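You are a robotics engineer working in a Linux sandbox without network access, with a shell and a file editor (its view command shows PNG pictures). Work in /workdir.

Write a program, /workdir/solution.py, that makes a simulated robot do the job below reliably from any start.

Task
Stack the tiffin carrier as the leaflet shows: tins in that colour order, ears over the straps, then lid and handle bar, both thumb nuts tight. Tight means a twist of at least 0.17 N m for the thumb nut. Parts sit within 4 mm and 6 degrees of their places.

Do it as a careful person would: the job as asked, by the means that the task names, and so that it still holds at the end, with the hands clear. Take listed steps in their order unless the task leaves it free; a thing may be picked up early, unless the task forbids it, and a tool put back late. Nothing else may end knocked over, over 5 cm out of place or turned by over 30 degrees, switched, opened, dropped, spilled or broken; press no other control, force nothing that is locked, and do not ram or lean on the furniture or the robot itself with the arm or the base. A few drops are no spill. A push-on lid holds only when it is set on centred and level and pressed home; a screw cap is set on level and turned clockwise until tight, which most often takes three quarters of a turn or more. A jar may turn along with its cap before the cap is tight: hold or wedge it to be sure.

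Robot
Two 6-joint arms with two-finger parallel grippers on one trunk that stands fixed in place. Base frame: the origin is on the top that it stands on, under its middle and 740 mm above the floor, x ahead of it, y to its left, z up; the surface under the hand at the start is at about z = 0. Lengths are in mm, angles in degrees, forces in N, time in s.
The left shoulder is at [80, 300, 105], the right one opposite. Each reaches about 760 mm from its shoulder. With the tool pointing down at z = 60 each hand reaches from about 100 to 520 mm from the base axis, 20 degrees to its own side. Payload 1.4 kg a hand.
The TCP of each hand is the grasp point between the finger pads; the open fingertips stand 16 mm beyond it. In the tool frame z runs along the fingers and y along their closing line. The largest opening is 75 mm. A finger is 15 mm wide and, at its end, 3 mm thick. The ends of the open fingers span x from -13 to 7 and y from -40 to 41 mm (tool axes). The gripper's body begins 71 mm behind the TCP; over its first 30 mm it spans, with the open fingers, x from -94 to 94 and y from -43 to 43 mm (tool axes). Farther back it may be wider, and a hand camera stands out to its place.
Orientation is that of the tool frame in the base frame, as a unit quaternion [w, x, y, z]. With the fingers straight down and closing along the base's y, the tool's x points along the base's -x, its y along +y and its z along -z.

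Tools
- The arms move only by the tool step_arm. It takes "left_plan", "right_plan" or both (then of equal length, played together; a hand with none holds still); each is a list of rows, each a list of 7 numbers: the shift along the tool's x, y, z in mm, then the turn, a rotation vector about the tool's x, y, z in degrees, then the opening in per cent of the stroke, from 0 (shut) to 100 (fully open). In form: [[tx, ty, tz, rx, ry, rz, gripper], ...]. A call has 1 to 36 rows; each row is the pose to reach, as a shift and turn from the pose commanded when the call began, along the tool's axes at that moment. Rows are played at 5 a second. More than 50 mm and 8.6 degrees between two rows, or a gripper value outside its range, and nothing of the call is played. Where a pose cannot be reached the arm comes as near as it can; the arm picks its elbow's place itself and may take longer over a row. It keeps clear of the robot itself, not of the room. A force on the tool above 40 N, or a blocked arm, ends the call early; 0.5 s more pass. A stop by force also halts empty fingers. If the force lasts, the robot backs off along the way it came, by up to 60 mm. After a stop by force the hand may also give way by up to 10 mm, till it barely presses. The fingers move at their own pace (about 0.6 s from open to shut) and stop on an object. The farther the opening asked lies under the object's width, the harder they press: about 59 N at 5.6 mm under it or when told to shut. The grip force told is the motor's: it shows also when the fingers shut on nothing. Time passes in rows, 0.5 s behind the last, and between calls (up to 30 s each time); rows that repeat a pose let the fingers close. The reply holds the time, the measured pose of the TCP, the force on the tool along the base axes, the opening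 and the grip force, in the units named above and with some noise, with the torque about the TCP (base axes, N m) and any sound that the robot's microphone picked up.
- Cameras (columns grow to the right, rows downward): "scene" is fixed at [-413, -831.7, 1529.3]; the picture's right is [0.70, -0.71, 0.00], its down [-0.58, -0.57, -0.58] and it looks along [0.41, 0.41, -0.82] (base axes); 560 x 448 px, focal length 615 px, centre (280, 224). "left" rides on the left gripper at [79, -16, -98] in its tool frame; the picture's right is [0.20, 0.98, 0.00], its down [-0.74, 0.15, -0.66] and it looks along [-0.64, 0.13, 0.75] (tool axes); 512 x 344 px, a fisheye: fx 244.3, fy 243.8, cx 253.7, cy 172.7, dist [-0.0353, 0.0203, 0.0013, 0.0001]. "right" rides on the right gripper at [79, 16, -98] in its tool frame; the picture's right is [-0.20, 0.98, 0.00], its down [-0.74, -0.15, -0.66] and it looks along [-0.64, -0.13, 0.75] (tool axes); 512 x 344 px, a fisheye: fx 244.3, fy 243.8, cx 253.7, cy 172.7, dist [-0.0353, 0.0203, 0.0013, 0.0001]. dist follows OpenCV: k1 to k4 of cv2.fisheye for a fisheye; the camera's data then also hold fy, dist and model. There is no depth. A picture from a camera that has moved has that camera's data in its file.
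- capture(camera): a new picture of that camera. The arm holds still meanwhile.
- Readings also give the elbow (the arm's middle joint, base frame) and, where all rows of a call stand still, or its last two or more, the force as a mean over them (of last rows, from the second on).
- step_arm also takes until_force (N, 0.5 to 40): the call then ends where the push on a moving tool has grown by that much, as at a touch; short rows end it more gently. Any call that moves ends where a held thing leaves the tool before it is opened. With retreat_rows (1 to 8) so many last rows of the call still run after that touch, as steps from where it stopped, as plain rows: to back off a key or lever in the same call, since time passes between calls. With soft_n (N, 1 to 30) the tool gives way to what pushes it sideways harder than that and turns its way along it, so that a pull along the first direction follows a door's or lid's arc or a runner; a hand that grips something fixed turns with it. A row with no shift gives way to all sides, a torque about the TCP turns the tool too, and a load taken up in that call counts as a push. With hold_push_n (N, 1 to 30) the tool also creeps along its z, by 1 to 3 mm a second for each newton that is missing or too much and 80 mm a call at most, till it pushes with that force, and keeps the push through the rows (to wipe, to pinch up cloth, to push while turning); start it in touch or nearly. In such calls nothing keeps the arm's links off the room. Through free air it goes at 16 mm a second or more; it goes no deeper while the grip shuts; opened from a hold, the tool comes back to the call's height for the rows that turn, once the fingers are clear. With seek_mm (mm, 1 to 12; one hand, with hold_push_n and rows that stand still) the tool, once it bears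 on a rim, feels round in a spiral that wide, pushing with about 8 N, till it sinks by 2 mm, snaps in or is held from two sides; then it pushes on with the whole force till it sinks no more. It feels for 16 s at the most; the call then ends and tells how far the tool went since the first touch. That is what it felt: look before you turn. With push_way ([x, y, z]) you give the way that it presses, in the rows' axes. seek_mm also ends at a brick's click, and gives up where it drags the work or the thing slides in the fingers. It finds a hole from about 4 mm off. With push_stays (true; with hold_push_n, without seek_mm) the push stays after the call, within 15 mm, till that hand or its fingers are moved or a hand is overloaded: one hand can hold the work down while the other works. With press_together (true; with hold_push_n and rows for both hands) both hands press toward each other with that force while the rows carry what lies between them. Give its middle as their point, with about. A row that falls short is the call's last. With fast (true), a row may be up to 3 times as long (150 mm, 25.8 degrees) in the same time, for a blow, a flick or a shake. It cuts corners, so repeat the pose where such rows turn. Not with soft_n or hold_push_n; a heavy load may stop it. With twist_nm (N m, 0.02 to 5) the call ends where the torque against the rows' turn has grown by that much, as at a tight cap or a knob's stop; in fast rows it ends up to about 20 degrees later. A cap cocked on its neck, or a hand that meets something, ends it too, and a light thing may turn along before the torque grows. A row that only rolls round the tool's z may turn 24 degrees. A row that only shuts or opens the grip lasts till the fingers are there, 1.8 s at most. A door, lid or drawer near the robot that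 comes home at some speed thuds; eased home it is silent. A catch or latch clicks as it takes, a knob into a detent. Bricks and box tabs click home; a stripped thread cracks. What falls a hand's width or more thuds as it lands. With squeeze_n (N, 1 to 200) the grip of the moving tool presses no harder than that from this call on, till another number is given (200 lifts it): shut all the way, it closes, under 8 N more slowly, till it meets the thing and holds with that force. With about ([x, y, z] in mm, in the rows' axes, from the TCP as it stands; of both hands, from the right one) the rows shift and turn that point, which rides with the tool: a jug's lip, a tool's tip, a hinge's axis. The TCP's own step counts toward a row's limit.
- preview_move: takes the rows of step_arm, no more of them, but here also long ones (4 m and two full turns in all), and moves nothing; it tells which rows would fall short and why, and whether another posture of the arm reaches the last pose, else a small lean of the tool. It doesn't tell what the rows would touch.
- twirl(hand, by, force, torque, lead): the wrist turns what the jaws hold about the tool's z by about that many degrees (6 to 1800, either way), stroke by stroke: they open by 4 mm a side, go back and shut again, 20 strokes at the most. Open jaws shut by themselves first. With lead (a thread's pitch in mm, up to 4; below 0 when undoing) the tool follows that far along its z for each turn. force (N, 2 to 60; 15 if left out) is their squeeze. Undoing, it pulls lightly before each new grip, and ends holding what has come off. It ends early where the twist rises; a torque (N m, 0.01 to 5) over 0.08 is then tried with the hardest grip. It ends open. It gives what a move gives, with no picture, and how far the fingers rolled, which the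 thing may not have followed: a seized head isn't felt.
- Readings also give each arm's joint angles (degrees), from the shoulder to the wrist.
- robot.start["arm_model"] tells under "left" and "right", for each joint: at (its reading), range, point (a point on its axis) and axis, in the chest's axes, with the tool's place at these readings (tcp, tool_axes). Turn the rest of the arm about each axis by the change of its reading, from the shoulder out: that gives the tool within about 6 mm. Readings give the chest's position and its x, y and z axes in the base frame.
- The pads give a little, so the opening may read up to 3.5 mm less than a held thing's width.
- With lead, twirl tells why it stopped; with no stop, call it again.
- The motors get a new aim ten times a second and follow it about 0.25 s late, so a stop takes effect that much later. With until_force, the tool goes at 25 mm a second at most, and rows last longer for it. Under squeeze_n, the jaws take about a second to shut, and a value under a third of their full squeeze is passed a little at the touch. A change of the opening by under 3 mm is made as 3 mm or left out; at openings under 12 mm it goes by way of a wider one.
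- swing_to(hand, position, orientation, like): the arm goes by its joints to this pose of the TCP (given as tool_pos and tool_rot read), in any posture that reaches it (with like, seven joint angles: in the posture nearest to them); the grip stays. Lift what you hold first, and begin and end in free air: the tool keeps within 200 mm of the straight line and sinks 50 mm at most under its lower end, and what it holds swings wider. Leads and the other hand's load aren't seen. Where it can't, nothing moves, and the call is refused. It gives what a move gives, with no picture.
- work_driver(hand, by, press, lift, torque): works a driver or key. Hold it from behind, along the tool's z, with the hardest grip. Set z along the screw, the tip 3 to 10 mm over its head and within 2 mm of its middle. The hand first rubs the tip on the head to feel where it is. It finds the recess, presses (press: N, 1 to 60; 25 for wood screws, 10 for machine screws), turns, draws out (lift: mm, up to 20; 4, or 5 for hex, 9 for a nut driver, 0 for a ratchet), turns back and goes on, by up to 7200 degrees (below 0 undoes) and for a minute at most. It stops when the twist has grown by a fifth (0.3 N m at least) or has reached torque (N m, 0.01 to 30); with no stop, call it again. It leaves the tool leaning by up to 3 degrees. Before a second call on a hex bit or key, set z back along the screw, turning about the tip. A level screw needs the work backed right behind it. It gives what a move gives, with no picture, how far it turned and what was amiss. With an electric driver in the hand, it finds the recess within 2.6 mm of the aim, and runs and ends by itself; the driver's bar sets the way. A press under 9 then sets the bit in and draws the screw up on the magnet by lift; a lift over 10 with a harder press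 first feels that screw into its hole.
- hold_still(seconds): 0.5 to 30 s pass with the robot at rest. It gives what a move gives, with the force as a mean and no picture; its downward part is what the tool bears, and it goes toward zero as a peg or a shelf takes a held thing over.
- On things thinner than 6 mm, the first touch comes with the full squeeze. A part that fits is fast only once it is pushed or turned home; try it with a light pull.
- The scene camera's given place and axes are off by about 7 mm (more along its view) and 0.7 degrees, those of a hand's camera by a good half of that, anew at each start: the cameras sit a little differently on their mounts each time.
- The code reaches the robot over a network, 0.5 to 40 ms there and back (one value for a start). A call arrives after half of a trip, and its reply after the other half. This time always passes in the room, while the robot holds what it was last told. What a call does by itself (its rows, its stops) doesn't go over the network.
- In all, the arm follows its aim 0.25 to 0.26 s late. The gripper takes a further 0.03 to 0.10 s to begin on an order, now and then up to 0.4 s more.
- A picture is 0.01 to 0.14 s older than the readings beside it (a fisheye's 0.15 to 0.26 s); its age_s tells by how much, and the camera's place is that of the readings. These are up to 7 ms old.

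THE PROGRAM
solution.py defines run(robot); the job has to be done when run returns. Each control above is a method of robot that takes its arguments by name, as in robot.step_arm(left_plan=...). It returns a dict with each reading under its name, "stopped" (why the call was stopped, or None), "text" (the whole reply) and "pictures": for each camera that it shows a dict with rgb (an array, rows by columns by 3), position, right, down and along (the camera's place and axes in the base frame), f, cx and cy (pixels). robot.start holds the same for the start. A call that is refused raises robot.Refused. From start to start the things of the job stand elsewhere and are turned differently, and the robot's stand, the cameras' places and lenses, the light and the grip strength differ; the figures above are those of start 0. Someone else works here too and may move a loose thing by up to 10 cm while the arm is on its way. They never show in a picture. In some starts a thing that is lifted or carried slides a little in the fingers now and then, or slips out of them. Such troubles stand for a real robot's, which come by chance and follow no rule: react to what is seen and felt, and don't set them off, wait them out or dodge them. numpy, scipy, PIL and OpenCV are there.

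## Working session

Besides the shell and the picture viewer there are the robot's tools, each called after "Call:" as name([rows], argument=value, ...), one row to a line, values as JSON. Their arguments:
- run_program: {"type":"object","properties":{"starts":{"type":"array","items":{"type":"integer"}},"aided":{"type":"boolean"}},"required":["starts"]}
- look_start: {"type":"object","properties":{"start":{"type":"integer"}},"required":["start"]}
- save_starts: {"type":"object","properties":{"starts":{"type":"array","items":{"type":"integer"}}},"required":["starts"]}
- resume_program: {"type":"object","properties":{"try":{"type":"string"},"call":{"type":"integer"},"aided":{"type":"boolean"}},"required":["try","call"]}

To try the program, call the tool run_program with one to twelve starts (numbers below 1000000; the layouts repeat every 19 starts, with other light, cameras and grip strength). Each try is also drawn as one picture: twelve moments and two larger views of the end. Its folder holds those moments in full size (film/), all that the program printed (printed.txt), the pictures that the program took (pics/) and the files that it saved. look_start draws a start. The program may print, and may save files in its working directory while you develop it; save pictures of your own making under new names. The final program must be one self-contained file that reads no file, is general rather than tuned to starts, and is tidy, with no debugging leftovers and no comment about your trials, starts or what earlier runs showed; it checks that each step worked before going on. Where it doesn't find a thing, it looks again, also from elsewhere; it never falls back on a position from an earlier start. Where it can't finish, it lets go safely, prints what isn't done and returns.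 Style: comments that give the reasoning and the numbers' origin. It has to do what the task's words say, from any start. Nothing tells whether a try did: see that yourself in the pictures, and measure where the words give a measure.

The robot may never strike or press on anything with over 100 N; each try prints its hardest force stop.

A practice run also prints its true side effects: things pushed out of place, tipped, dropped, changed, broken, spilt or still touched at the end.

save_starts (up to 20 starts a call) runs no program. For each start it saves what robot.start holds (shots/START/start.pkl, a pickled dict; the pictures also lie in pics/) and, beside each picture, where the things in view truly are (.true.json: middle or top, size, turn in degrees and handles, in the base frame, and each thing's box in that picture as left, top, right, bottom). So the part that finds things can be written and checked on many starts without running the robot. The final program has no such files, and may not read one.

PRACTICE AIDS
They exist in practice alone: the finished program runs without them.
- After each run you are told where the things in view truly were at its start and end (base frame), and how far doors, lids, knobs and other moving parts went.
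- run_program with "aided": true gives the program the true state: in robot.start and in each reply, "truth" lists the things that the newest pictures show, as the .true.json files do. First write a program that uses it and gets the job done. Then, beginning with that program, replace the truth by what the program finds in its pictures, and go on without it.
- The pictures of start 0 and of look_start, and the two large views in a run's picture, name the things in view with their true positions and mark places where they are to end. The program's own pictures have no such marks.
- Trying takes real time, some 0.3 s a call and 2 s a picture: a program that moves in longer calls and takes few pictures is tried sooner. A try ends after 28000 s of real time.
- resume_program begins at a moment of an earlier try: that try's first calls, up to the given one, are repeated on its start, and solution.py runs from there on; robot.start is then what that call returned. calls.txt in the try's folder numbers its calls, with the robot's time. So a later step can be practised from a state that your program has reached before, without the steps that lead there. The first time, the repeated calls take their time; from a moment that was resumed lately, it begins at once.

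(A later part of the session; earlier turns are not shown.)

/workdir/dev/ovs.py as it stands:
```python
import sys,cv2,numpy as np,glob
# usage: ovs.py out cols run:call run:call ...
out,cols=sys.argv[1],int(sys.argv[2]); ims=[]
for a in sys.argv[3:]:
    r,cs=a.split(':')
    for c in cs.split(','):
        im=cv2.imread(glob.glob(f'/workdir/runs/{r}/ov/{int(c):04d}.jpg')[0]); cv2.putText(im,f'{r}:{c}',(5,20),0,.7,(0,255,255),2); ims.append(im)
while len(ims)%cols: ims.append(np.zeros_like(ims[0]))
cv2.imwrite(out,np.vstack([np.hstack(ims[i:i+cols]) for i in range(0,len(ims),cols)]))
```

```bash
cd /workdir && cat src/i_nut.py src/j_job.py; cat dev/build.sh dev/y2.py
```

```text
# ---------------------------------------------------------------- turning a thumb nut

TIGHT = 0.17   # N m, as the task asks
NARROW = 14.0  # the least opening that the fingers go to directly


class Turner:
    """One hand at work on a nut that is on its stud.

    At this height the wrist can't point the fingers straight down, so rolling them would wrench the nut. Instead
    the leaning hand swings round the stud's axis, as a spanner would.
    """
    CLEAR = NUT.width + 12  # the opening between strokes
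    LAST_STROKE = 30.0

    def __init__(self, hands, arm, nut):
        self.hands, self.world, self.arm, self.nut = hands, hands.world, hands.alone(arm), nut
        self.lean = None

    def grip_at(self, yaw):
        """Tool poses that hold the nut, a little above its middle so that the fingertips clear the bar."""
        axes = tool_axes(yaw, self.lean)
        return pose(axes, self.nut.middle() + NUT.MIDDLE + UP - axes @ FINGERTIP)

    def in_sight(self, yaws):
        return ~self.hands.behind_handle(self.arm, self.nut.middle(), self.grip_at(yaws))

    def strokes(self):
        """The leans and headings of the clockwise strokes that the hand has room for, the longest first."""
        arm, plans = self.arm, []
        yaws = heading(self.nut.middle() - arm.chain.base) + np.arange(67.5, -68, -7.5)
        for self.lean in range(16, 58, 3):
            q = arm.posture(raised(self.grip_at(yaws), 4))
            able = arm.chain.margin(q) > 4
            if able.any():
                able[able] = self.hands.room(arm, q[able], self.CLEAR, [self.nut]) > 4
            for stretch in np.split(np.arange(len(yaws)), np.flatnonzero(np.diff(able)) + 1):
                # The nut is looked at before each stroke.
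                stretch = stretch[np.cumsum(able[stretch] & self.in_sight(yaws[stretch])) > 0]
                if len(stretch) and np.ptp(yaws[stretch]) > self.LAST_STROKE:
                    plans.append((self.lean, yaws[stretch]))
        if not plans:
            raise Setback("the %s hand has no room to turn the thumb nut" % arm.hand)
        return sorted(plans, key=lambda plan: abs(plan[0] - 22) / 6 - len(plan[1]))

    def reach(self, yaw):
        """Bring the open fingers down round the nut."""
        self.hands.travel(self.arm, self.arm.posture(self.arm.above(self.grip_at(yaw), 35)), self.CLEAR)
        self.measure()
        self.arm.glide(self.grip_at(yaw))

    def measure(self):
        """Returns how high the nut stands above its seat, and the carrier's heading: a stroke may swing it."""
        world, swung = self.world, carry(upright(self.nut.T[:3, 3]))[:, 5]
        for shift, turn in ((1, 0.5), (4, 5), (10, 25)):
            world.loosen(world.frame, shift ** 2 * NUDGED + turn ** 2 * np.outer(swung, swung))
            world.loosen(self.nut, shift * spread_of(0.1, 0.5, 0.2, 0))
            if self.nut in world.look(self.arm) and world.shows_stack(world.seen):
                return self.nut.T[2, 3] - NUT_SEAT, heading(world.frame.T[:3, 0])
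        world.forget(self.nut)
        raise Setback("the thumb nut isn't to be seen on its stud")

    def swing(self, end, sink=0.0, **options):
        ahead = wrap(heading(self.arm.place()[:3, 1]) - 90 - end)
        yaws = end + np.linspace(ahead, 0, 2 + int(abs(ahead) / 7.6))[1:]
        self.arm.follow(self.arm.posture(raised(self.grip_at(yaws), -sink)), free=False, **options)

    def run_down(self):
        """Turn the nut until it is home, with a grip so light that it slips rather than drag the carrier round."""
        arm, (self.lean, yaws) = self.arm, self.strokes()[0]
        say("stroke", self.lean, np.ptp(yaws))  # dev
        self.reach(yaws[0])
        # The height is seen to 0.1 mm, so it is compared over as many strokes as make a turn.
        states, span = [self.measure()], int(np.ceil(360 / np.ptp(yaws)))
        for _ in range(int(2 * span * THREAD / PITCH)):
            arm.grip(0, squeeze_n=8)
            try:
                # Aiming a little lower bears on the nut lightly, which starts and follows the thread.
                self.swing(yaws[-1], 1.0, twist_nm=TIGHT / 2)
                stiff = False
            except Halted:
                stiff = True
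            arm.grip(self.CLEAR)
            self.swing(yaws[0])
            states.append(self.measure())
            heights, headings = np.transpose(states)
            say("nut height %.2f%s" % (heights[-1], "S" * stiff), self.nut.T[:2, 3], gap(arm.place(), self.grip_at(yaws[0]))[:3]); nut_truth()  # dev
            dragged = abs(wrap(headings[-1] - headings[-2])) > 4
            level = len(heights) > span and heights[-1 - span] - heights[-1] < PITCH / 3
            if heights[-1] < 1.5 and (stiff or dragged or level):
                return arm.rise(35)
            if abs(wrap(headings[-1] - headings[0])) > 20:
                break
        raise Setback("the thumb nut doesn't run down its stud")

    def plan_steadying(self, helper):
        """Where to begin the last strokes, and a pose in which the helper's fingertips bear on the lid meanwhile."""
        arm, count = self.arm, 6000
        yaw, lean, roll, around = CHANCE.uniform([-180, 10, -90, 0], [180, 80, 90, 360], (count, 4)).T
        axes = tool_axes(yaw, lean) @ spin(2, roll)
        corners = apply(pose(axes), [corner for corner in np.vstack(finger_hulls(NARROW)) if corner[2] > 0])
        lowest = corners[np.arange(count), np.argmin(corners[..., 2], axis=1)]
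        tools = pose(axes, self.world.lid.middle() + spin(2, around) @ LID.SHOULDER - lowest)
        for self.lean, yaws in self.strokes()[::2]:
            starts = yaws[(yaws > yaws[-1] + self.LAST_STROKE - 1) & self.in_sight(yaws)]
            # The hand leans back from where it looks, so the more it faces the helper, the more room that has.
            for first in sorted(starts, key=lambda yaw: flat(yaw) @ (self.nut.middle() - helper.chain.base))[::3]:
                stroke = self.grip_at(first - np.linspace(0, self.LAST_STROKE, 3))
                arm.reserved = list(arm.posture(np.array([arm.above(stroke[0], 35), *stroke])))
                # Steep fingers can press harder.
                index = self.hands.best(helper, [raised(tools, 14), raised(tools, 40)], lean / 8 + (roll / 60) ** 2, NARROW, ())
                arm.reserved = []
                if index is not None:
                    return first, tools[index]
        raise Setback("the %s hand has no room to steady the carrier" % helper.hand)

    def steady(self, helper, tool):
        """Bear on the lid: under its own weight alone, the carrier turns along from about 0.2 N m."""
        frame = self.world.frame
        on_frame = inv(frame.place()) @ tool
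        self.hands.travel(self.hands.alone(helper), helper.posture(raised(tool, 40)), NARROW)
        self.world.loosen(frame, NUDGED)
        if not self.world.shows_stack(self.world.look(helper)):
            raise Setback("the carrier isn't where it was")
        helper.glide(raised(frame.place() @ on_frame, 3))
        helper.settle(raised(frame.place() @ on_frame, 1), 2)
        helper.press(-9 * UP)
        feel(helper, "press"); say(helper.middle() - tool[:3, 3], "lean", 180 - tilt(tool))  # dev

    def twists(self, first):
        """Make a last stroke in steps of 2 degrees, telling after each the twist (N m) about the nut's axis."""
        arm = self.arm
        for yaw in first - np.arange(2, self.LAST_STROKE + 1, 2):
            arm.follow(arm.posture(self.grip_at([yaw])), free=False)
            lever = (arm.middle() - self.nut.middle()) / 1000
            yield (arm.feels("torque") + np.cross(lever, arm.feels("contact_force")))[2]

    def wrench(self, first, friction, enough):
        """One stroke with the hardest grip, which ends when the twist is enough. Returns the most that it came to."""
        felt, top = [0.0] * 4, 0.0
        self.arm.settle(self.grip_at(first), 1.2)
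        self.arm.grip(0, squeeze_n=200)
        for twist in self.twists(first):
            # Under load, single readings stray by up to 0.2 N m.
            felt.append(twist - friction)
            top = max(top, np.median(felt[-5:]))
            if top > enough:
                break
        say("twist", np.array(felt[4:]), "friction %.2f" % friction)  # dev
        self.arm.grip(self.CLEAR)
        return top

    def tighten(self):
        arm, helper = self.arm, self.world.other(self.arm)
        first, tool = self.plan_steadying(helper)
        self.steady(helper, tool)
        self.reach(first)
        # The motors tell their own friction as twist, too: a stroke with open fingers shows how much.
        friction, twist, stood = np.percentile(list(self.twists(first)), 75), 0.0, heading(self.world.frame.T[:3, 0])
        # That friction may differ by 0.07 N m under load; twice as much is aimed for, if the carrier stands for it.
        sure, ample = TIGHT + 0.07, TIGHT + 0.14
        for _ in range(24):
            self.swing(first)
            turned = abs(wrap(self.measure()[1] - stood))
            nut_truth(); say("turned %.1f" % turned)  # dev
            if twist > (sure if turned > 5 else ample) or turned > 12:
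                break
            twist = max(twist, self.wrench(first, friction, ample))
        helper.glide(raised(helper.place(), 30), free=False)
        arm.rise(35)
        self.hands.park(arm)
        if twist < sure:
            raise Setback("the thumb nut doesn't get tight")


# ---------------------------------------------------------------- the job

HOVER = 5.0  # a part is aimed from this high above what it goes onto


class Job(Handling):
    """The steps of the leaflet. The right arm assembles; the left one brings what lies too far away."""

    def __init__(self, robot):
        super().__init__(World(robot))
        self.right, self.left = self.world.arms
        self.hues, self.looks_in_vain = [], 0

    def survey(self):
        """Look over the table with both hands' cameras, which also tells how far off the arms' readings are."""
        world = self.world
        if world.view is None:
            # Nothing is known yet, so straight up is the only safe way.
            for arm in world.arms:
                arm.glide(pose(tool_axes(0, 40), arm.middle() * LEVEL + [-20, 0, 270]), 30)
        for arm, spots in ((self.right, [(340, -150), (330, -330), (230, -330), (330, 20), (340, -150)]),
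                           (self.left, [(330, 100), (380, 230), (280, 60)])):
            eyes = []
            for spot in spots:
                self.view(self.alone(arm), [*spot, 20], 280, 380, eyes[-1:], steepness=45)
                eyes.append(arm.camera.middle())
        for part in world.parts:
            self.find(part)
        world.settling = False
        self.level_spots = [part.middle() for part in world.tins]

    def read_leaflet(self):
        """Put the tins in the order of the coloured bands in the drawing of the finished carrier."""
        leaflet, eyes = self.world.leaflet, []
        for _ in range(4):
            leaflet.tints = {}
            bands = apply(leaflet.place(), np.vstack(LEAFLET.swatches(None)))
            self.view(self.alone(self.right), bands, 200, 340, eyes, steepness=20, without=[leaflet])
            eyes.append(self.right.camera.middle())
            self.hues = [leaflet.hue(band) for band in range(3)]
            if self.sort_tins(0) > 0.8:
                return
            for tin in self.world.tins:
                self.examine(tin)
        raise Setback("the leaflet's colours can't be matched to the tins")

    def sort_tins(self, level):
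        """Put the tins from this level up in the leaflet's order. Returns the worst match of hues (1: the same)."""
        orders = list(permutations(self.world.tins[level:]))
        fits = np.array([[tin.hue() @ hue for tin, hue in zip(order, self.hues[level:])] for order in orders])
        best = np.argmax(fits.sum(1))
        self.world.tins[level:] = orders[best]
        say("order", fits[best])  # dev
        return fits[best].min()

    def bring(self, part, seat, heights):
        """Get the part into the right hand and above the frame. Returns its seat, turned as the hold needs it."""
        frame, right = self.world.frame, self.right
        self.find(frame)
        if part.T is None or part.credit < 1 or part.shape is NUT:
            self.examine(part)
        for _ in range(4):
            uses = [frame.place() @ raised(seat, height) for height in heights]
            if tilt(part.place()) < 10 and self.plan_hold(self.alone(right), part, uses):
                break
            arm = self.alone(self.nearer(part.middle()))
            self.take(arm, part)
            self.set_down(arm)
        seat = seat @ self.take(self.alone(right), part, uses)
        # First clear above the studs, in case the frame has been moved.
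        self.looks_in_vain = 0
        for _ in range(3):
            goal = self.tool_over(raised(seat, heights[-1]))
            self.travel(right, right.posture(goal))
            self.watch()
            planned, goal = goal, self.tool_over(raised(seat, heights[-1]))
            if apart(planned[:3, 3], goal[:3, 3]) < 4:
                right.settle(goal, 2.5)
                return seat
        raise Setback("the frame doesn't stand still")

    def tool_at(self, place):
        """The tool's pose that has the held part at this place on the frame."""
        return self.world.frame.place() @ place @ inv(self.right.held.T)

    def tool_over(self, place):
        """Like tool_at, but a tin is 25 mm higher, as its bottom has to clear the studs, and may tip a little for it."""
        part, low = self.right.held, self.tool_at(place)
        high = self.right.above(low, 25 * (part.shape is TIN))
        return shifted(high, ((low - high) @ part.T)[:3, 3] * LEVEL)

    def on_frame(self, part):
        return inv(self.world.frame.place()) @ part.place()

    def watch(self):
        if not self.sees_load(self.right):
            raise Setback("the %s isn't to be seen in the hand" % self.right.held.name)
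        self.looks_in_vain = 0 if self.world.shows_stack(self.world.seen) else self.looks_in_vain + 1
        if self.looks_in_vain >= 3:
            raise Setback("the frame isn't where it was")

    def look_across(self, points):
        """Bring the left camera to see, across the right one's view, where the held part meets the frame."""
        eye = self.right.camera.middle()
        return any(self.view(self.left, point - 4 * UP, 120, 190, [eye], 60, steepness=10, without=[self.world.frame])
                   for point in sorted(points, key=lambda point: -apart(point, eye)))

    def offer(self, target, points, play, both_cameras):
        """Aim the held part at this place on the frame, lower it by 5 mm more, and see where it gets to."""
        arm, frame = self.right, self.world.frame
        for _ in range(3):
            if both_cameras:
                self.world.look(self.left)
            self.watch()
            if arm.aim(frame.place() @ target, points, 0.6 * play, HOVER) < 2:
                break
        arm.dip(arm.landing(frame.place() @ target, points)[0] * arm.per_degree() + 5.5)
        self.world.loosen(frame, NUDGED)
        self.watch()
        return self.on_frame(arm.held)

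    def mate(self, meeting, points, play):
        """Start the held part onto the frame. At `meeting` these points of it just reach what they go over.

        `play` is what they have to spare there, along and across the frame. The arm gives by 1 mm or more for each
        newton, so a miss presses with a few newtons only.
        """
        arm, frame, points, play = self.right, self.world.frame, np.array(points, float), np.array(play)
        self.watch()
        arm.glide(arm.above(self.tool_at(meeting), HOVER + 1), 4)
        # The pictures may mislead, mostly along the line of sight. These are guesses at where the part seems to be
        # when it fits; each miss rules out those near it.
        count, sight = 600, unit(apply(inv(frame.place() @ meeting), arm.camera.middle()) * LEVEL)
        guesses = upright(CHANCE.normal(0, 0.35, (count, 3)) * LEVEL + CHANCE.laplace(0, 1, (count, 1)) * sight,
                          CHANCE.normal(0, 0.6, count))
        spots, chances, guess, both_cameras = apply(guesses, points), np.ones(count), np.eye(4), False

        def would_fit(at):
            return np.exp(-(np.linalg.norm((at - spots)[..., :2] / play, axis=-1) ** 4).sum(-1))

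        try:
            for attempt in range(12):
                reached = inv(meeting) @ self.offer(meeting @ guess, points, play, both_cameras)
                heights = apply(reached, points)[:, 2] - points[:, 2]
                say("dipped", arm.held.name, gap(np.eye(4), guess)[[0, 1, 5]], "seen", (apply(reached, points) - points).ravel(), "tilt %.1f" % tilt(reached), arm.reply["right_contact_force"])  # dev
                if heights.max() < -2.5 and tilt(reached) < 8:
                    return
                arm.dip(heights.min() - HOVER)
                self.world.loosen(frame, NUDGED)
                if attempt == 0 and self.look_across(apply(frame.place() @ meeting, points)):
                    both_cameras = True
                    continue
                for tried in (guess, reached):
                    chances *= 1 - 0.8 * would_fit(apply(tried, points))
                guess = guesses[np.argmax(would_fit(spots[:, None]) @ chances)]
        finally:
            self.park(self.left)
        raise Setback("the %s doesn't go on" % arm.held.name)

    def lower(self, seat):
        """Slide the held part down onto its seat, press it home lightly, let go and see that it sits."""
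        arm, part, frame = self.right, self.right.held, self.world.frame
        top = arm.place()
        if self.on_frame(part)[2, 3] > seat[2, 3] + 15:
            arm.glide(self.tool_at(raised(seat, 8)), free=False)
            self.world.loosen(frame, 4 * NUDGED)
            self.watch()
            say("  near", gap(seat, self.on_frame(part)), arm.reply["right_contact_force"])  # dev
            arm.settle(self.tool_at(raised(seat, 8)), 1.2)
        arm.glide(self.tool_at(raised(seat, -5)), 3, free=False)
        self.world.loosen(frame, NUDGED)
        self.watch()
        say("  down", gap(seat, self.on_frame(part)), arm.reply["right_contact_force"])  # dev
        if self.on_frame(part)[2, 3] < seat[2, 3] - 3:
            raise Setback("nothing bears the %s" % part.name)
        self.let_go(arm, frame, part.shape.width)
        self.world.loosen(frame, NUDGED)
        self.world.look(arm)
        if top[2, 3] > arm.middle()[2]:
            arm.glide(top, 25)
        if not self.sits(part, seat):
            raise Setback("the %s doesn't sit right" % part.name)

    def sits(self, part, seat):
        """Whether the part is seen down on its seat all round. One that was lost above the frame is tried there."""
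        world, frame, eyes, shown = self.world, self.world.frame, [], False
        self.find(frame)
        off = apply(inv(frame.place() @ seat), part.whereabouts())
        if apart(off, 0) > 40 or off[2] < -20:
            return False
        if part.T is None:
            world.assume(part, seat, spread_of(2, 4, 3, 1), frame)
        world.hand_over(part, frame, spread_of(1, 1, 1, 0.5))
        for _ in range(3):
            shown |= part in self.view(self.alone(self.right), apply(part.place(), part.shape.balls[:, :3]),
                                       *part.shape.close, eyes, without=world.stack())
            eyes.append(self.right.camera.middle())
            rise = (apply(part.T, part.shape.balls[:, :3]) - apply(seat, part.shape.balls[:, :3]))[:, 2].max()
            say("  sits", part.name, shown, gap(seat, part.T), "rise %.1f" % rise)  # dev
            # The task allows 4 mm; a nut may already be down its thread.
            if shown and apart(part.T[:3, 3], seat[:3, 3]) < 3.5 and -THREAD - 3.5 < rise < 3.5:
                return True
        world.hand_over(part, None, 0)
        if not shown:
            world.forget(part)
        return False

    def stack_tin(self, level):
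        z = TIN_SEATS[level]
        if self.sits(self.world.tins[level], upright(z * UP)):
            return
        self.find(self.world.tins[level])
        self.sort_tins(level)
        studs, straps = (top - TIN.EAR_FOOT - z for top in (FRAME.STUD_TOP, FRAME.STRAP_TOP))
        seat = self.bring(self.world.tins[level], upright(z * UP), [0, studs / 3, 2 * studs / 3, studs + 18])
        ears = [[s * SPAN, 0, TIN.EAR_FOOT] for s in BOTH]
        # An ear has 1 mm to spare on each side of a strap. Along its slot a stud leaves it more, and across the
        # slot the stud then guides it.
        self.mate(raised(seat, studs), ears, (1, 3))
        self.mate(raised(seat, straps), ears, (6, 1))
        self.lower(seat)

    def put_lid(self):
        lid, seat = self.world.lid, upright(LID_SEAT * UP)
        if not self.sits(lid, seat):
            self.lower(self.bring(lid, seat, [0, 55]))

    def put_bar(self):
        bar, seat, studs = self.world.bar, upright(BAR_SEAT * UP), FRAME.STUD_TOP - BAR_SEAT
        if not self.sits(bar, seat):
            seat = self.bring(bar, seat, [0, studs + 18])
            # Its holes have 0.5 mm to spare, and the studs' rounded tips add about as much.
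            self.mate(raised(seat, studs), [[s * SPAN, 0, 0] for s in BOTH], (0.9, 0.9))
            self.lower(seat)

    def screw_on(self, nut):
        """Set a nut on a free stud, the farther one first, and run it down."""
        world, arm = self.world, self.right
        placed = [other.T[0, 3] for other in world.nuts if other.parent is world.frame and other is not nut]
        studs = [[s * SPAN, 0, NUT_SEAT + THREAD] for s in BOTH if all(s * x < 0 for x in placed)]
        seat = upright(max(studs, key=lambda point: apart(apply(world.frame.place(), point), arm.chain.base)))
        if nut.parent is not world.frame and not any(self.sits(nut, upright(stud)) for stud in studs):
            top = FRAME.STUD_TOP - seat[2, 3]
            seat = self.bring(nut, seat, [0, top + 18])
            self.mate(raised(seat, top), [[0, 0, 0]], (0.7, 0.7))
            self.lower(seat)
        Turner(self, arm, nut).run_down()

    def tighten(self, nut):
        """The hand on the nut's side of the carrier turns it, which leaves the other one room to steady that."""
        if nut.parent is not self.world.frame:
            self.screw_on(nut)
        middle = self.world.frame.middle()
        leftward = unit(unit(self.left.chain.base - middle) - unit(self.right.chain.base - middle))
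        # Where it is about even, chance decides, so that a new try may have the hands the other way round.
        on_left = (nut.middle() - middle) @ leftward / SPAN > CHANCE.uniform(0.2, 0.6)
        Turner(self, self.left if on_left else self.right, nut).tighten()

    def steps(self):
        ordinals, nuts = ("first", "second", "third"), self.world.nuts
        return ([("find the parts", self.survey), ("read the leaflet", self.read_leaflet)]
                + [("stack the %s tin" % ordinals[level], partial(self.stack_tin, level)) for level in range(3)]
                + [("put on the lid", self.put_lid), ("put on the handle bar", self.put_bar)]
                + [("screw on the %s nut" % nth, partial(self.screw_on, nut)) for nth, nut in zip(ordinals, nuts)]
                + [("tighten the %s nut" % nth, partial(self.tighten, nut)) for nth, nut in zip(ordinals, nuts)])

    def persist(self, step):
        """Try a step until it has worked, with both hands made free before each new try. False if it never did."""
        for attempt in range(7):
            try:
                if attempt:
                    self.recover()
                step()
                checkpoint(self)  # dev
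                return True
            except (Setback, self.right.robot.Refused, np.linalg.LinAlgError) as setback:
                print("Setback: %s." % setback)
                say("SETBACK", setback, [f.name for f in traceback.extract_tb(setback.__traceback__)][1:])  # dev
        return False

    def stand_back(self):
        self.recover()
        for arm in self.world.arms:
            self.park(arm)


def run(robot):
    job = Job(robot)
    steps = job.steps()
    while steps and job.persist(steps[0][1]):
        steps.pop(0)
    if not job.persist(job.stand_back):
        steps.append(("get the hands clear", job.stand_back))
    if steps:
        print("Not done: %s." % ", ".join(name for name, _ in steps))
    else:
        print("The tiffin carrier is stacked and both thumb nuts are tight.")
#!/bin/sh
# usage: dev/build.sh [extra dev files]; without arguments builds the final program (lines ending in "# dev" dropped)
cd /workdir
if [ $# -eq 0 ]; then cat src/*.py | grep -v '# dev$' > solution.py; else cat src/*.py dev/harness.py "$@" > solution.py; fi
python3 -m py_compile solution.py && wc -l solution.py


def log_errors(world, arm, seen):
    for p in world.known():
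        if (p.parent in world.arms or (p.shape is NUT and p.parent is world.frame)) and world.frame.T is not None and apart(p.middle(), world.frame.middle()) < 110:
            e = rel_error(world, p)
            if e: say('  REL', p.name.split()[-1], 'err', e[0], '%.2f' % e[1], 'true', e[2], '%.2f' % e[3], 'tilt', e[4], e[5])


def run(robot):
    robot = Recorder(robot)
    DEV['events'], DEV['hook'] = open('events.pkl', 'wb'), log_errors
    job = restore(open('/workdir/dev/resume.txt').read().strip(), robot) if robot.start['clock'] > 0 else Job(robot)
    steps = job.steps()[getattr(job, 'done', 0):]
    try:
        while steps and job.persist(steps[0][1]):
            steps.pop(0)
        job.persist(job.stand_back)
        print("left:", [n for n, _ in steps][:1])
    except Exception:
        say(traceback.format_exc()[-900:]); print("CRASH")
    report(job.world)
```

```bash
cd /workdir && cat dev/ed.py && cat dev/t11.py dev/t16.py dev/t13.py dev/fake.py dev/harness.py dev/truthcmp.py dev/events.py
```

```text
def sub(f,a,b):
    f='/workdir/'+(f if '/' in f else 'src/'+f); s=open(f).read(); assert s.count(a)==1,(f,s.count(a),a); open(f,'w').write(s.replace(a,b))
def between(f,a,b,new):
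    """replace from the start of a up to (not including) b; b=None: to the end"""
    f='/workdir/'+(f if '/' in f else 'src/'+f); s=open(f).read(); assert s.count(a)==1,(f,s.count(a),a); i=s.index(a); j=len(s) if b is None else s.index(b,i+len(a)); open(f,'w').write(s[:i]+new+s[j:])
# dry run of the whole job on the kinematic fake
__name__='x'
exec(open('/workdir/dev/t6.py').read())
_s=Turner.measure
def see_nut(s): s.nut.T[2,3]=max(NUT_SEAT,s.nut.T[2,3]-3); return _s(s)
Turner.measure=see_nut
_w=Turner.twists
def twists(s,*a):
    for t in _w(s,*a): yield 1.0*(s.arm.opening==0)
Turner.twists=twists
_l=Handling.let_go
def let_go(s,*a): _l(s,*a); DEV['w']=0
Handling.let_go=let_go
_lo=Job.lower
def lower(s,seat):
    p=s.right.held; s.right.glide(s.tool_at(seat)); s.let_go(s.right,s.world.frame,p.shape.width); p.T=seat.copy(); assert s.sits(p,seat)
Job.lower=lower
_st=Turner.steady
def steady(s,h,t): print('   ',s.arm.hand,'lean',s.lean,'helper lean %.0f'%(180-tilt(t)),end=''); _st(s,h,t); h.follow(h.posture(t)[None])
Turner.steady=steady
for n in map(int,sys.argv[1:]):
    job=fake_job(n); t=time.process_time(); say('=====',n)
    steps=job.steps()[2:]
    while steps and job.persist(steps[0][1]): steps.pop(0)
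    print(n,[s[0] for s in steps][:1],job.persist(job.stand_back),'%.0fs cpu, %.0fs sim'%(time.process_time()-t,job.right.robot.t),flush=True)
# dry run in which every first and second offer misses
import sys
args=sys.argv[1:]; sys.argv=sys.argv[:1]
exec(open('/workdir/dev/t11.py').read())
_o=Job.offer; cnt=[0]
def offer(s,target,points,play,both):
    T=_o(s,target,points,play,both); cnt[0]+=1
    if cnt[0]%3==2:
        P=apply(s.world.frame.place()@target,points); l,r=s.left.camera.middle(),s.right.camera.middle()
        p=min(P,key=lambda p:np.linalg.norm(s.left.lens.pixels(apply(inv(s.left.camera.place()),p))-s.left.lens.centre))
        print(' %s:%s'%(s.right.held.name[-3:],'%.0f/%.0f/%.0f'%(np.linalg.norm(l-p),np.degrees(np.arcsin(unit(l-p)[2])),np.degrees(np.arccos(unit(l-p)@unit(r-p)))) if both else 'NONE'),end='')
    return T if cnt[0]%3==0 else raised(T,5.5)
Job.offer=offer
for n in map(int,args):
    job=fake_job(n); t=time.process_time(); say('=====',n)
    steps=job.steps()[2:-2]
    while steps and job.persist(steps[0][1]): steps.pop(0)
    print(' |',n,[s[0] for s in steps][:1],'%.0fs cpu'%(time.process_time()-t),flush=True)
# usage: t13.py run [upto] [overlay] ; runs the present perception through a run's recorded events
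exec(open('/workdir/dev/lib.py').read()); exec(open('/workdir/dev/harness.py').read())
if 'rel_error' not in globals(): exec(open('/workdir/dev/truthcmp.py').read())
def stream(path):
    with open(path,'rb') as f:
        while True:
            try: yield pickle.load(f)
            except Exception: return
def dec(r):
    r=dict(r); r['pictures']={k:{**p,'rgb':cv2.imdecode(p['rgb'],1)} for k,p in r.get('pictures',{}).items()}; return r
class Rp:
    class Refused(Exception): pass
    def __init__(s,calls): s.calls,s.start,s.i=calls,dec(calls[0][2]),0
    def hold_still(s,**k): return s.calls[s.i-1][2]
    def capture(s,**k): noted('capture',s.calls[s.i][2]); return dec(s.calls[s.i][2])
def rerun(run_,upto=10**9,overlay=False,each=None,skip=lambda n,stack:False):
    calls=list(stream(f'/workdir/runs/{run_}/calls.pkl')); rb=Rp(calls); W=World(rb)
    DEV.update(out=f'/tmp/rp/{run_}',log=None,overlay=overlay); os.makedirs(DEV['out'],exist_ok=True)
    for n,name,a,W.settling,arms,stack in stream(f'/workdir/runs/{run_}/events.pkl'):
        if n>upto: break
        a=[W.bodies[x[1]] if isinstance(x,tuple) else x for x in a]
        for arm,(arm.q,arm.travelled,arm.width) in zip(W.arms,arms): pass
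        rb.i=DEV['n']=n+2*(name=='look')
        if name=='look' and skip(n+2,stack): continue
        try: r=getattr(W,name)(*a)
        except Setback as e: say('SKIP',name,e); continue
        if name=='look':
            for arm in W.arms:
                e=arm.held and rel_error(W,arm.held)
                if e: say('   REL',arm.held.name.split()[-1],e[0].round(1),'yaw %.1f'%e[1],'true',e[2].round(1),'%.0f'%e[3],'tilt',*e[4:],stack[-4:])
            if each: each(W,a[0],r,stack)
    report(W)
    return W
if __name__=='__main__' and len(sys.argv)>1 and sys.argv[0].endswith('t13.py'):
    rerun(sys.argv[1],int(sys.argv[2]) if len(sys.argv)>2 else 10**9,len(sys.argv)>3)
# a kinematic stand-in for the robot, to catch crashes before a real try
class Fake:
    class Refused(Exception): pass
    def __init__(s,n):
        s.start=pickle.load(open(f'/workdir/shots/{n}/start.pkl','rb')); s.T={h:read_pose(s.start,h) for h in('left','right')}; s.w={h:75 for h in s.T}; s.t=0
        T={}
        for f in glob.glob(f'/workdir/shots/{n}/pics/*.true.json'):
            for t in json.load(open(f))['things']: T[(t['name'],*t['centre'])]=t
        s.start['truth']=list(T.values())
    def r(s):
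        r=dict(s.start,stopped=None,clock=s.t,pictures={})
        for h,T in s.T.items():
            x,y,z,w=Rotation.from_matrix(T[:3,:3]).as_quat(); r[h+'_tool_pos']=T[:3,3].tolist(); r[h+'_tool_rot']=[w,x,y,z]; r[h+'_gripper_width']=s.w[h]
        return r
    def hold_still(s,seconds): s.t+=seconds; return s.r()
    def capture(s,camera): return dict(pictures={camera:dict(s.start['pictures'][camera],rgb=np.zeros((344,512,3),np.uint8))})
    def swing_to(s,hand,position,orientation,like=None):
        s.T[hand]=read_pose({hand+'_tool_pos':position,hand+'_tool_rot':orientation},hand); return s.r()
    def step_arm(s,**k):
        for h in s.T:
            if h+'_plan' in k:
                p=np.array(k[h+'_plan']); assert len(p)<=36 and np.isfinite(p).all()
                N=nudge(np.vstack([np.zeros(6),p[:,:6]])); g=gap(N[:-1],N[1:]); m=3 if k.get('fast') else 1
                assert np.linalg.norm(g[:,:3],axis=1).max()<=50*m and np.linalg.norm(g[:,3:],axis=1).max()<=8.6*m
                s.T[h]=s.T[h]@N[-1]; s.w[h]=p[-1,6]*.75; s.t+=len(p)*.2+.5
        return s.r()


# ================================================================ development harness (not in the final program)
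import pickle, time, os, io, sys, traceback

SHAPES = dict(FRAME=FRAME, TIN=TIN, LID=LID, BAR=BAR, NUT=NUT, LEAFLET=LEAFLET)
TRUE_NAMES = {TIN: 'tiffin tin', FRAME: 'tiffin carrier frame', LID: 'tiffin lid', BAR: 'handle bar', NUT: 'thumb nut', LEAFLET: 'tiffin carrier leaflet'}
np.set_printoptions(precision=2, suppress=True, linewidth=200, floatmode='fixed')
DEV = dict(n=0, clock=0.0, out='.', log=None, truth={}, overlay=True)


def say(*a):
    if DEV['log'] is None:
        DEV['log'] = open(DEV['out'] + '/dev.txt', 'w')
    print('%d %.0fs' % (DEV['n'], DEV['clock']), *a, file=DEV['log'], flush=True)


class Recorder:
    def __init__(self, robot):
        self.robot, self.start, self.Refused = robot, robot.start, robot.Refused
        self.file = open('calls.pkl', 'wb')
        self.put('start', {}, robot.start)

    def put(self, name, kw, r):
        r = dict(r)
        r['pictures'] = {k: {**p, 'rgb': cv2.imencode('.png', np.asarray(p['rgb']))[1]} for k, p in r.get('pictures', {}).items()}
        pickle.dump((name, kw, r), self.file); self.file.flush()

    def __getattr__(self, name):
        def call(**kw):
            DEV['n'] += 1
            try:
                r = getattr(self.robot, name)(**kw)
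            except self.Refused as e:
                self.put(name, kw, {'refused': str(e)}); say('REFUSED', name, e)
                raise
            self.put(name, kw, r); noted(name, r)
            return r
        return call


KNOWN_KEYS = ('tool_pos', 'tool_rot', 'contact_force', 'torque', 'gripper_width', 'finger_force', 'joint angles', 'elbow', 'chest', 'clock', 'text', 'pictures', 'truth', 'taken', 'joints allow', 'arm_model', 'mean force', 'stops so far')


def noted(name, r):
    DEV['clock'] = r.get('clock', DEV['clock'])
    extra = {k: v for k, v in r.items() if v is not None and not any(w in k for w in KNOWN_KEYS)}
    if extra: say('NOTE', name, extra)
    if name == 'capture': DEV['truth'] = r.get('truth') or []


def overlay(world, view, seen, s=2):
    im = cv2.resize(np.clip(view.rgb[..., ::-1], 0, 255).astype(np.uint8), None, fx=s, fy=s, interpolation=cv2.INTER_CUBIC)
    def put(uv, col):
        for u in np.round((uv + .5) * s - .5).astype(int):
            if 0 <= u[0] < im.shape[1] and 0 <= u[1] < im.shape[0]: cv2.circle(im, tuple(map(int, u)), 1, col, -1)
    for p in world.known():
        if p in seen:
            uv = view.project(apply(p.place(), seen[p].rows[:, :3])); put(uv[seen[p].found], (255, 255, 0)); put(uv[~seen[p].found], (0, 0, 255))
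        else:
            put(in_view(view, p.shape, p.place(), world.solids([p]))[1], (255, 0, 255))
    return im[::-1, ::-1].copy()


_look = World.look


def dev_look(self, arm, *a, **k):
    t = time.process_time()
    seen = _look(self, arm, *a, **k)
    say('look', arm.hand[0], '%.1f' % (time.process_time() - t), ' '.join('%s%d:%.2f/%d/%.0f%s' % (p.name.split()[-1][:3], self.parts.index(p), s.share, s.count, s.surprise, 'M' * int(getattr(s, 'moved', 0))) for p, s in seen.items()), '|', ' '.join('%s%d:%.2f/%d/%.0f' % (p.name.split()[-1][:3], self.parts.index(p), s.share, s.count, getattr(s, 'surprise', -1)) for p, s in self.failed))
    self.failed = []
    if DEV['overlay']:
        os.makedirs(DEV['out'] + '/ov', exist_ok=True)
        cv2.imwrite(DEV['out'] + '/ov/%04d.jpg' % DEV['n'], overlay(self, self.view, seen), [cv2.IMWRITE_JPEG_QUALITY, 88])
    if DEV.get('hook'): DEV['hook'](self, arm, seen)
    return seen


World.look = dev_look


class Saver(pickle.Pickler):
    def persistent_id(self, o):
        if isinstance(o, Shape): return next(k for k, v in SHAPES.items() if v is o)
        if isinstance(o, type) and globals().get(o.__name__) is o and o.__module__ == __name__: return o.__name__
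        if type(o).__name__ in ('Recorder', 'Replayer'): return 'ROBOT'


class Loader(pickle.Unpickler):
    def persistent_load(self, k):
        return DEV['robot'] if k == 'ROBOT' else globals()[k]


def checkpoint(job):
    job.done = getattr(job, 'done', 0) + 1
    say('CHECKPOINT', job.done)
    if DEV['out'] == '/tmp': return
    os.makedirs(DEV['out'] + '/ck', exist_ok=True)
    with open(DEV['out'] + '/ck/%d.pkl' % DEV['n'], 'wb') as f: Saver(f).dump((job, CHANCE.bit_generator.state))


def restore(path, robot):
    DEV['robot'] = robot
    job, CHANCE.bit_generator.state = Loader(open(path, 'rb')).load()
    DEV['n'] = int(os.path.basename(path)[:-4])
    return job


def report(world):
    for a in world.arms: say(a.hand, 'stand', gap(pose(None, a.chain.base), a.parent.T), 'off', a.offset, 'bend', a.bend, 'cam', a.camera.T[:3, 3], '+-', np.sqrt(world.spread.diagonal()[a.camera.at][:3]), 'fr', a.friction)
    for p in world.parts:
        say(p.name, None if p.T is None else (p.middle().round(1).tolist(), round(heading(p.place()[:3, 0]), 1), round(float(tilt(p.place())), 1)))


def nut_truth(label=''):
    say('TRUTH', label, [(t['name'][:5], t['centre'], t['yaw'], t['tilt'], *[(k, v) for k, v in t.items() if k not in ('name', 'centre', 'yaw', 'tilt', 'size', 'foot_top_z')]) for t in DEV['truth'] if t['name'] in ('thumb nut', 'handle bar') and t['centre'][2] > 100])


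def feel(arm, label=''):
    r = arm.reply
    say(label, 'F', r[arm.hand + '_contact_force'], 'T', r[arm.hand + '_torque'], 'Tz %.3f' % (read_pose(r, arm.hand)[:3, 2] @ r[arm.hand + '_torque']), 'w', arm.width, r[arm.hand + '_finger_force'], 'q', arm.q.round(0).astype(int), r['stopped'] or '')


def truth_pose(part):
    h = {TIN: 22.5, FRAME: 86.5, NUT: 7, LID: 13.5, BAR: 21.8, LEAFLET: 130}[part.shape]
    ts = [t for t in DEV['truth'] if t['name'] == TRUE_NAMES[part.shape]]
    if not ts or part.T is None: return None
    c = apply(part.place(), [0, 0, h])
    return c, min(ts, key=lambda t: np.linalg.norm(c - t['centre']))


def rel_error(W, p):
    """(estimate - truth) of a part in the frame's axes, yaw error, true place, true yaw, tilts."""
    a, b = truth_pose(p), truth_pose(W.frame)
    if a and b:
        (c, t), (_, f) = a, b
        y = heading(W.frame.place()[:3, 0]); fy = y + wrap(f['yaw'] - y, 180)
        tr = apply(inv(upright([*f['centre'][:2], 0], fy)), t['centre'])
        return apply(inv(W.frame.place()), c) - tr, 0 if p.shape.round else wrap(heading(p.place()[:3, 0]) - y - t['yaw'] + fy, 180), tr, wrap(t['yaw'] - fy, 180), t['tilt'], f['tilt']


def log_events():
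    depth = [0]
    def wrap_(name):
        inner = getattr(World, name)
        def outer(self, *a):
            if not depth[0] and DEV.get('events'):
                enc = lambda x: ('B', self.bodies.index(x)) if isinstance(x, Body) else x
                pickle.dump((DEV['n'], name, [enc(x) for x in a], self.settling, [(arm.q, arm.travelled.copy(), arm.width) for arm in self.arms], [f.name for f in traceback.extract_stack()[-9:-1]]), DEV['events']); DEV['events'].flush()
            depth[0] += 1
            try: return inner(self, *a)
            finally: depth[0] -= 1
        setattr(World, name, outer)
    for name in ('loosen', 'hand_over', 'assume', 'forget', 'look', 'search_stack'): wrap_(name)


log_events()
```

```bash
cd /workdir && grep -a "SETBACK\|NO VANT" runs/027_*/dev.txt | cut -c1-220; echo; cat dev/lg.sh; echo; sed -n '/^15[0-9] /p;/^16[0-9] /p;/^17[0-5] /p' runs/027_start2/dev.txt | cut -c1-250
```

```text
runs/027_start16/dev.txt:27 47s NO VANTAGE left [280.00  60.00  20.00] 0
runs/027_start16/dev.txt:224 249s SETBACK the right arm stopped (stopped in row 5 (right hand): the held thing left the tool; the commanded pose is now the measured one) ['put_lid', 'bring', 'travel', 'follow', 'lead']
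runs/027_start2/dev.txt:168 203s SETBACK the tin didn't come along ['stack_tin', 'bring', 'take']
runs/027_start20/dev.txt:30 54s NO VANTAGE left [340.00   0.00  10.00] 0
runs/027_start20/dev.txt:39 79s NO VANTAGE right [180.00 -40.00  10.00] 0
runs/027_start20/dev.txt:43 87s NO VANTAGE left [340.00   0.00  10.00] 0
runs/027_start20/dev.txt:55 114s NO VANTAGE right [180.00 -40.00  10.00] 0
runs/027_start20/dev.txt:62 127s NO VANTAGE left [180.00  40.00  10.00] 0
runs/027_start20/dev.txt:73 147s NO VANTAGE right [ 500.00 -200.00   10.00] 0
runs/027_start20/dev.txt:77 153s NO VANTAGE left [420.00   0.00  10.00] 0
runs/027_start20/dev.txt:77 153s NO VANTAGE right [ 500.00 -120.00   10.00] 0
runs/027_start20/dev.txt:80 157s SETBACK the thumb nut is nowhere to be seen ['survey', 'find']
runs/027_start20/dev.txt:95 180s NO VANTAGE right [330.00  20.00  20.00] 0
runs/027_start22/dev.txt:11 18s NO VANTAGE right [ 230.00 -330.00   20.00] 0
runs/027_start22/dev.txt:24 42s NO VANTAGE left [280.00  60.00  20.00] 0
runs/027_start22/dev.txt:737 1130s SETBACK the thumb nut isn't to be seen on its stud ['tighten', 'tighten', 'reach', 'measure']
runs/027_start22/dev.txt:776 1185s SETBACK the thumb nut isn't to be seen on its stud ['tighten', 'tighten', 'reach', 'measure']
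runs/027_start24/dev.txt:566 786s SETBACK the thumb nut isn't to be seen on its stud ['screw_on', 'run_down', 'measure']
runs/027_start28/dev.txt:38 68s NO VANTAGE left [260.00 120.00  10.00] 0
runs/027_start28/dev.txt:38 68s NO VANTAGE left [460.00 160.00  10.00] 0
runs/027_start28/dev.txt:46 83s NO VANTAGE left [460.00 120.00  10.00] 0
runs/027_start28/dev.txt:50 91s NO VANTAGE right [ 460.00 -280.00   10.00] 0
runs/027_start28/dev.txt:69 128s NO VANTAGE right [ 300.00 -280.00   10.00] 0
runs/027_start28/dev.txt:70 132s NO VANTAGE left [300.00 120.00  10.00] 0
runs/027_start28/dev.txt:70 132s SETBACK the thumb nut is nowhere to be seen ['survey', 'find']
runs/027_start33/dev.txt:38 71s NO VANTAGE left [300.00 160.00  10.00] 0
runs/027_start33/dev.txt:38 71s NO VANTAGE left [380.00 160.00  10.00] 0
runs/027_start33/dev.txt:38 71s NO VANTAGE left [220.00 120.00  10.00] 0
runs/027_start33/dev.txt:190 228s SETBACK the tin isn't where it was ['stack_tin', 'bring', 'take']
runs/027_start36/dev.txt:27 48s NO VANTAGE left [280.00  60.00  20.00] 0
runs/027_start36/dev.txt:38 66s NO VANTAGE left [460.00  40.00  10.00] 0
runs/027_start36/dev.txt:41 71s NO VANTAGE left [460.00   0.00  10.00] 0
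runs/027_start36/dev.txt:53 94s NO VANTAGE right [ 460.00 -360.00   10.00] 0
runs/027_start36/dev.txt:60 106s NO VANTAGE left [300.00  40.00  10.00] 0
runs/027_start36/dev.txt:61 108s NO VANTAGE right [ 260.00 -400.00   10.00] 0
runs/027_start36/dev.txt:65 116s NO VANTAGE left [260.00 120.00  10.00] 0
runs/027_start36/dev.txt:65 116s SETBACK the thumb nut is nowhere to be seen ['survey', 'find']
runs/027_start36/dev.txt:89 154s NO VANTAGE left [280.00  60.00  20.00] 0
runs/027_start36/dev.txt:328 397s SETBACK the right hand can't take the handle bar where it lies ['put_bar', 'bring', 'take']
runs/027_start36/dev.txt:904 1302s SETBACK the thumb nut isn't to be seen on its stud ['tighten', 'tighten', 'measure']
runs/027_start36/dev.txt:972 1382s SETBACK the thumb nut isn't to be seen on its stud ['tighten', 'tighten', 'measure']
runs/027_start7/dev.txt:31 57s NO VANTAGE right [340.00   0.00  10.00] 0
runs/027_start7/dev.txt:31 57s NO VANTAGE right [420.00 -40.00  10.00] 0
runs/027_start7/dev.txt:319 368s SETBACK the thumb nut isn't where it was ['screw_on', 'bring', 'take']
runs/027_start7/dev.txt:344 416s NO VANTAGE right [ 460.00 -200.00   10.00] 0
runs/027_start8/dev.txt:43 82s NO VANTAGE left [380.00 160.00  10.00] 0
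runs/027_start8/dev.txt:43 82s NO VANTAGE left [300.00 120.00  10.00] 0
runs/027_start8/dev.txt:43 82s NO VANTAGE right [ 460.00 -240.00   10.00] 0
runs/027_start8/dev.txt:43 82s NO VANTAGE left [420.00 200.00  10.00] 0
runs/027_start8/dev.txt:43 82s NO VANTAGE right [ 260.00 -320.00   10.00] 0
runs/027_start8/dev.txt:124 179s SETBACK a straight move lies beyond the arm's reach ['stack_tin', 'bring', 'settle', 'glide', 'line']

#!/bin/sh
# usage: lg.sh run from-pattern ; short log with nut heights on one line
grep -v " look \|TRUTH\| best \|settle\|NOTE.*stop" /workdir/runs/$1/dev.txt | sed -n "/${2:-.}/,/right stand/p" | sed 's/; the commanded pose is now the measured one//; s/stopped in //' | awk '/nut height/{printf "%s ", $5; h=1; next} h{print ""; h=0} {print substr($0,1,170)}'

152 182s look r 1.1 tin2:0.91/159/8 bar6:0.92/64/1 | nut7:0.50/58/-1 nut8:0.67/59/-1
165 199s settle 11 [20.48  3.54  4.27 -0.63  3.83  0.72]
166 200s closed tin 0.0 41.8 [-9.33 -1.68 -1.91  0.29 -2.29 -0.45]
168 203s SETBACK the tin didn't come along ['stack_tin', 'bring', 'take']
173 210s look r 1.0 tin1:0.93/147/2 tin0:0.61/21/5 fra4:0.72/142/3 lea5:0.94/50/2 bar6:0.73/76/1 tin2:0.75/151/1M | tin2:0.17/165/-1
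173 210s order [1.00]
173 210s best r 58 room 24.5 margin 12.4 cost 3.4 [ 54.00  -2.00   6.00 -49.00 -10.00 -18.00]
173 210s best r 49 room 25.5 margin 12.3 cost 3.5 [ 55.00  -1.00   5.00 -48.00 -12.00 -20.00]
```

```bash
cd /workdir && sed -n '/^14[0-9] /p;/^15[0-9] /p' runs/027_start2/dev.txt | cut -c1-250; cat dev/tr.py; python3 dev/tr.py 027_start2 145 175 tin | cut -c1-250; sed -n '148,170p' runs/027_start2/calls.txt | cut -c1-200; rm -f /tmp/a.jpg; python3 dev/ovs.py /tmp/a.jpg 2 027_start2:152,173
```

```text
141 169s look r 0.7 tin1:0.97/97/1 tin2:0.80/108/6 fra4:0.74/76/6 lea5:0.95/19/3 bar6:0.91/76/3 | tin0:0.57/45/-1
141 169s   REL tin err [ 0.38 -0.23 -0.17] -0.14 true [-0.72  0.69 72.00] 0.00 tilt 0 0
141 169s   down [-0.28  0.41 -0.07 -0.13 -0.15 -0.14] [-0.2, 0.1, 5.6]
145 174s look r 0.4 tin1:0.94/123/6 tin2:0.78/101/1 fra4:0.89/81/5 lea5:0.97/37/2 bar6:0.96/76/1 | tin0:0.55/47/-1
149 178s look r 0.3 tin1:0.86/146/1 tin2:0.89/122/1 fra4:0.69/126/1 lea5:0.98/54/1 bar6:0.97/76/1 | tin0:0.54/24/-1
149 178s   sits tin True [-0.23  0.27 -0.30 -0.53 -0.27 -0.04] rise 0.2
149 178s CHECKPOINT 4
149 178s order [1.00]
149 178s best r 99 room 15.5 margin 13.1 cost 2.5 [ 55.00   5.00  -4.00 -40.00 -17.00 -28.00]
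149 178s best r 106 room 19.1 margin 13.2 cost 2.5 [ 56.00   5.00  -4.00 -40.00 -18.00 -30.00]
152 182s look r 1.1 tin2:0.91/159/8 bar6:0.92/64/1 | nut7:0.50/58/-1 nut8:0.67/59/-1
# usage: tr.py run from to [names...] ; calls with forces, and the truth at the pictures
import sys,pickle,numpy as np
run,lo,hi=sys.argv[1],int(sys.argv[2]),int(sys.argv[3]); names=sys.argv[4:]
with open(f'/workdir/runs/{run}/calls.pkl','rb') as f:
    for i in range(hi+1):
        try: n,k,r=pickle.load(f)
        except Exception: break
        if i<lo or n=='hold_still': continue
        if n=='capture': print(i,'cap',k['camera'][0],[(t['name'].split()[-1],*map(int,t['centre']),int(t['yaw']),t['tilt']) for t in r.get('truth') or [] if any(x in t['name'] for x in names)])
        elif 'refused' in r: print(i,n,r)
        else:
            h=k.get('hand') or ('left' if 'left_plan' in k else 'right')
            print(i,'%.0fs'%r['clock'],n[:5],h[0],len(k.get(h+'_plan',[])),np.round(r[h+'_tool_pos']).astype(int),'F',r[h+'_contact_force'],'w',r[h+'_gripper_width'],(r['stopped'] or '')[:70],r.get('heard') or '')
145 cap r [('tin', 343, -35, 31, -136, 0), ('tin', 342, -36, 72, 44, 0), ('tin', 429, 168, 31, -88, 0)]
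146 175s step_ r 2 [308  13 160] F [-4.6, -4.7, -3.5] w 17.1  
147 177s step_ r 4 [314   0 159] F [-3.1, -4.3, -4.0] w 74.8  
149 cap r [('tin', 343, -35, 31, -136, 0), ('tin', 342, -36, 72, 44, 0), ('tin', 429, 168, 31, -88, 0)]
150 182s step_ r 10 [371 187 104] F [-2.1, -3.1, 0.1] w 23.1  
152 cap r [('tin', 343, -35, 31, -136, 0), ('tin', 342, -36, 72, 44, 0), ('tin', 429, 168, 31, -88, 0)]
153 185s step_ r 6 [373 198  78] F [1.5, 1.6, 5.9] w 23.1  
154 187s step_ r 3 [374 196  77] F [0.3, 0.2, 5.4] w 22.9  
155 188s step_ r 3 [373 197  77] F [0.9, 0.0, 5.7] w 22.9  
156 189s step_ r 3 [373 198  78] F [0.8, 0.3, 5.5] w 22.9  
157 190s step_ r 3 [373 198  78] F [2.0, 1.0, 6.5] w 23.1  
158 191s step_ r 3 [373 198  78] F [-0.1, -0.7, 5.8] w 22.9  
159 192s step_ r 3 [373 198  78] F [2.0, -0.1, 5.9] w 22.9  
160 193s step_ r 3 [373 198  78] F [-0.4, 0.5, 5.0] w 22.9  
161 194s step_ r 3 [373 198  78] F [1.3, 1.2, 5.5] w 22.9  
162 196s step_ r 3 [373 198  77] F [-1.1, -2.4, 5.3] w 22.9  
163 197s step_ r 3 [373 198  78] F [0.8, 0.0, 5.7] w 22.9  
164 198s step_ r 3 [373 198  77] F [0.6, -0.3, 5.1] w 22.9  
165 199s step_ r 3 [373 198  78] F [1.6, 2.1, 6.2] w 23.1  
166 200s step_ r 2 [370 194  67] F [-0.9, -1.7, 1.8] w 0.0  
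167 201s step_ r 2 [371 192  66] F [-1.6, -2.3, 1.8] w 16.9  
168 203s step_ r 6 [372 190 101] F [-0.4, 0.8, -1.9] w 16.9  
171 209s step_ r 12 [309 -35 208] F [-1.1, -0.5, 1.2] w 74.7  
173 cap r [('tin', 343, -35, 31, -136, 0), ('tin', 342, -36, 72, 44, 0), ('tin', 418, 201, 31, -95, 0)]
174 215s step_ r 12 [357 216 101] F [0.2, 0.6, 1.3] w 22.3  
148 177.7 s hold_still
149 177.7 s capture
150 181.5 s step_arm
151 182.5 s hold_still
152 182.5 s capture
153 185.3 s step_arm
154 186.6 s step_arm
155 187.7 s step_arm
156 188.8 s step_arm
157 189.9 s step_arm
158 191.0 s step_arm
159 192.2 s step_arm
160 193.3 s step_arm
161 194.4 s step_arm
162 195.5 s step_arm
163 196.7 s step_arm
164 197.8 s step_arm
165 198.9 s step_arm
166 200.0 s step_arm
167 201.1 s step_arm
168 202.8 s step_arm
169 204.4 s hold_still
170 205.9 s hold_still
```

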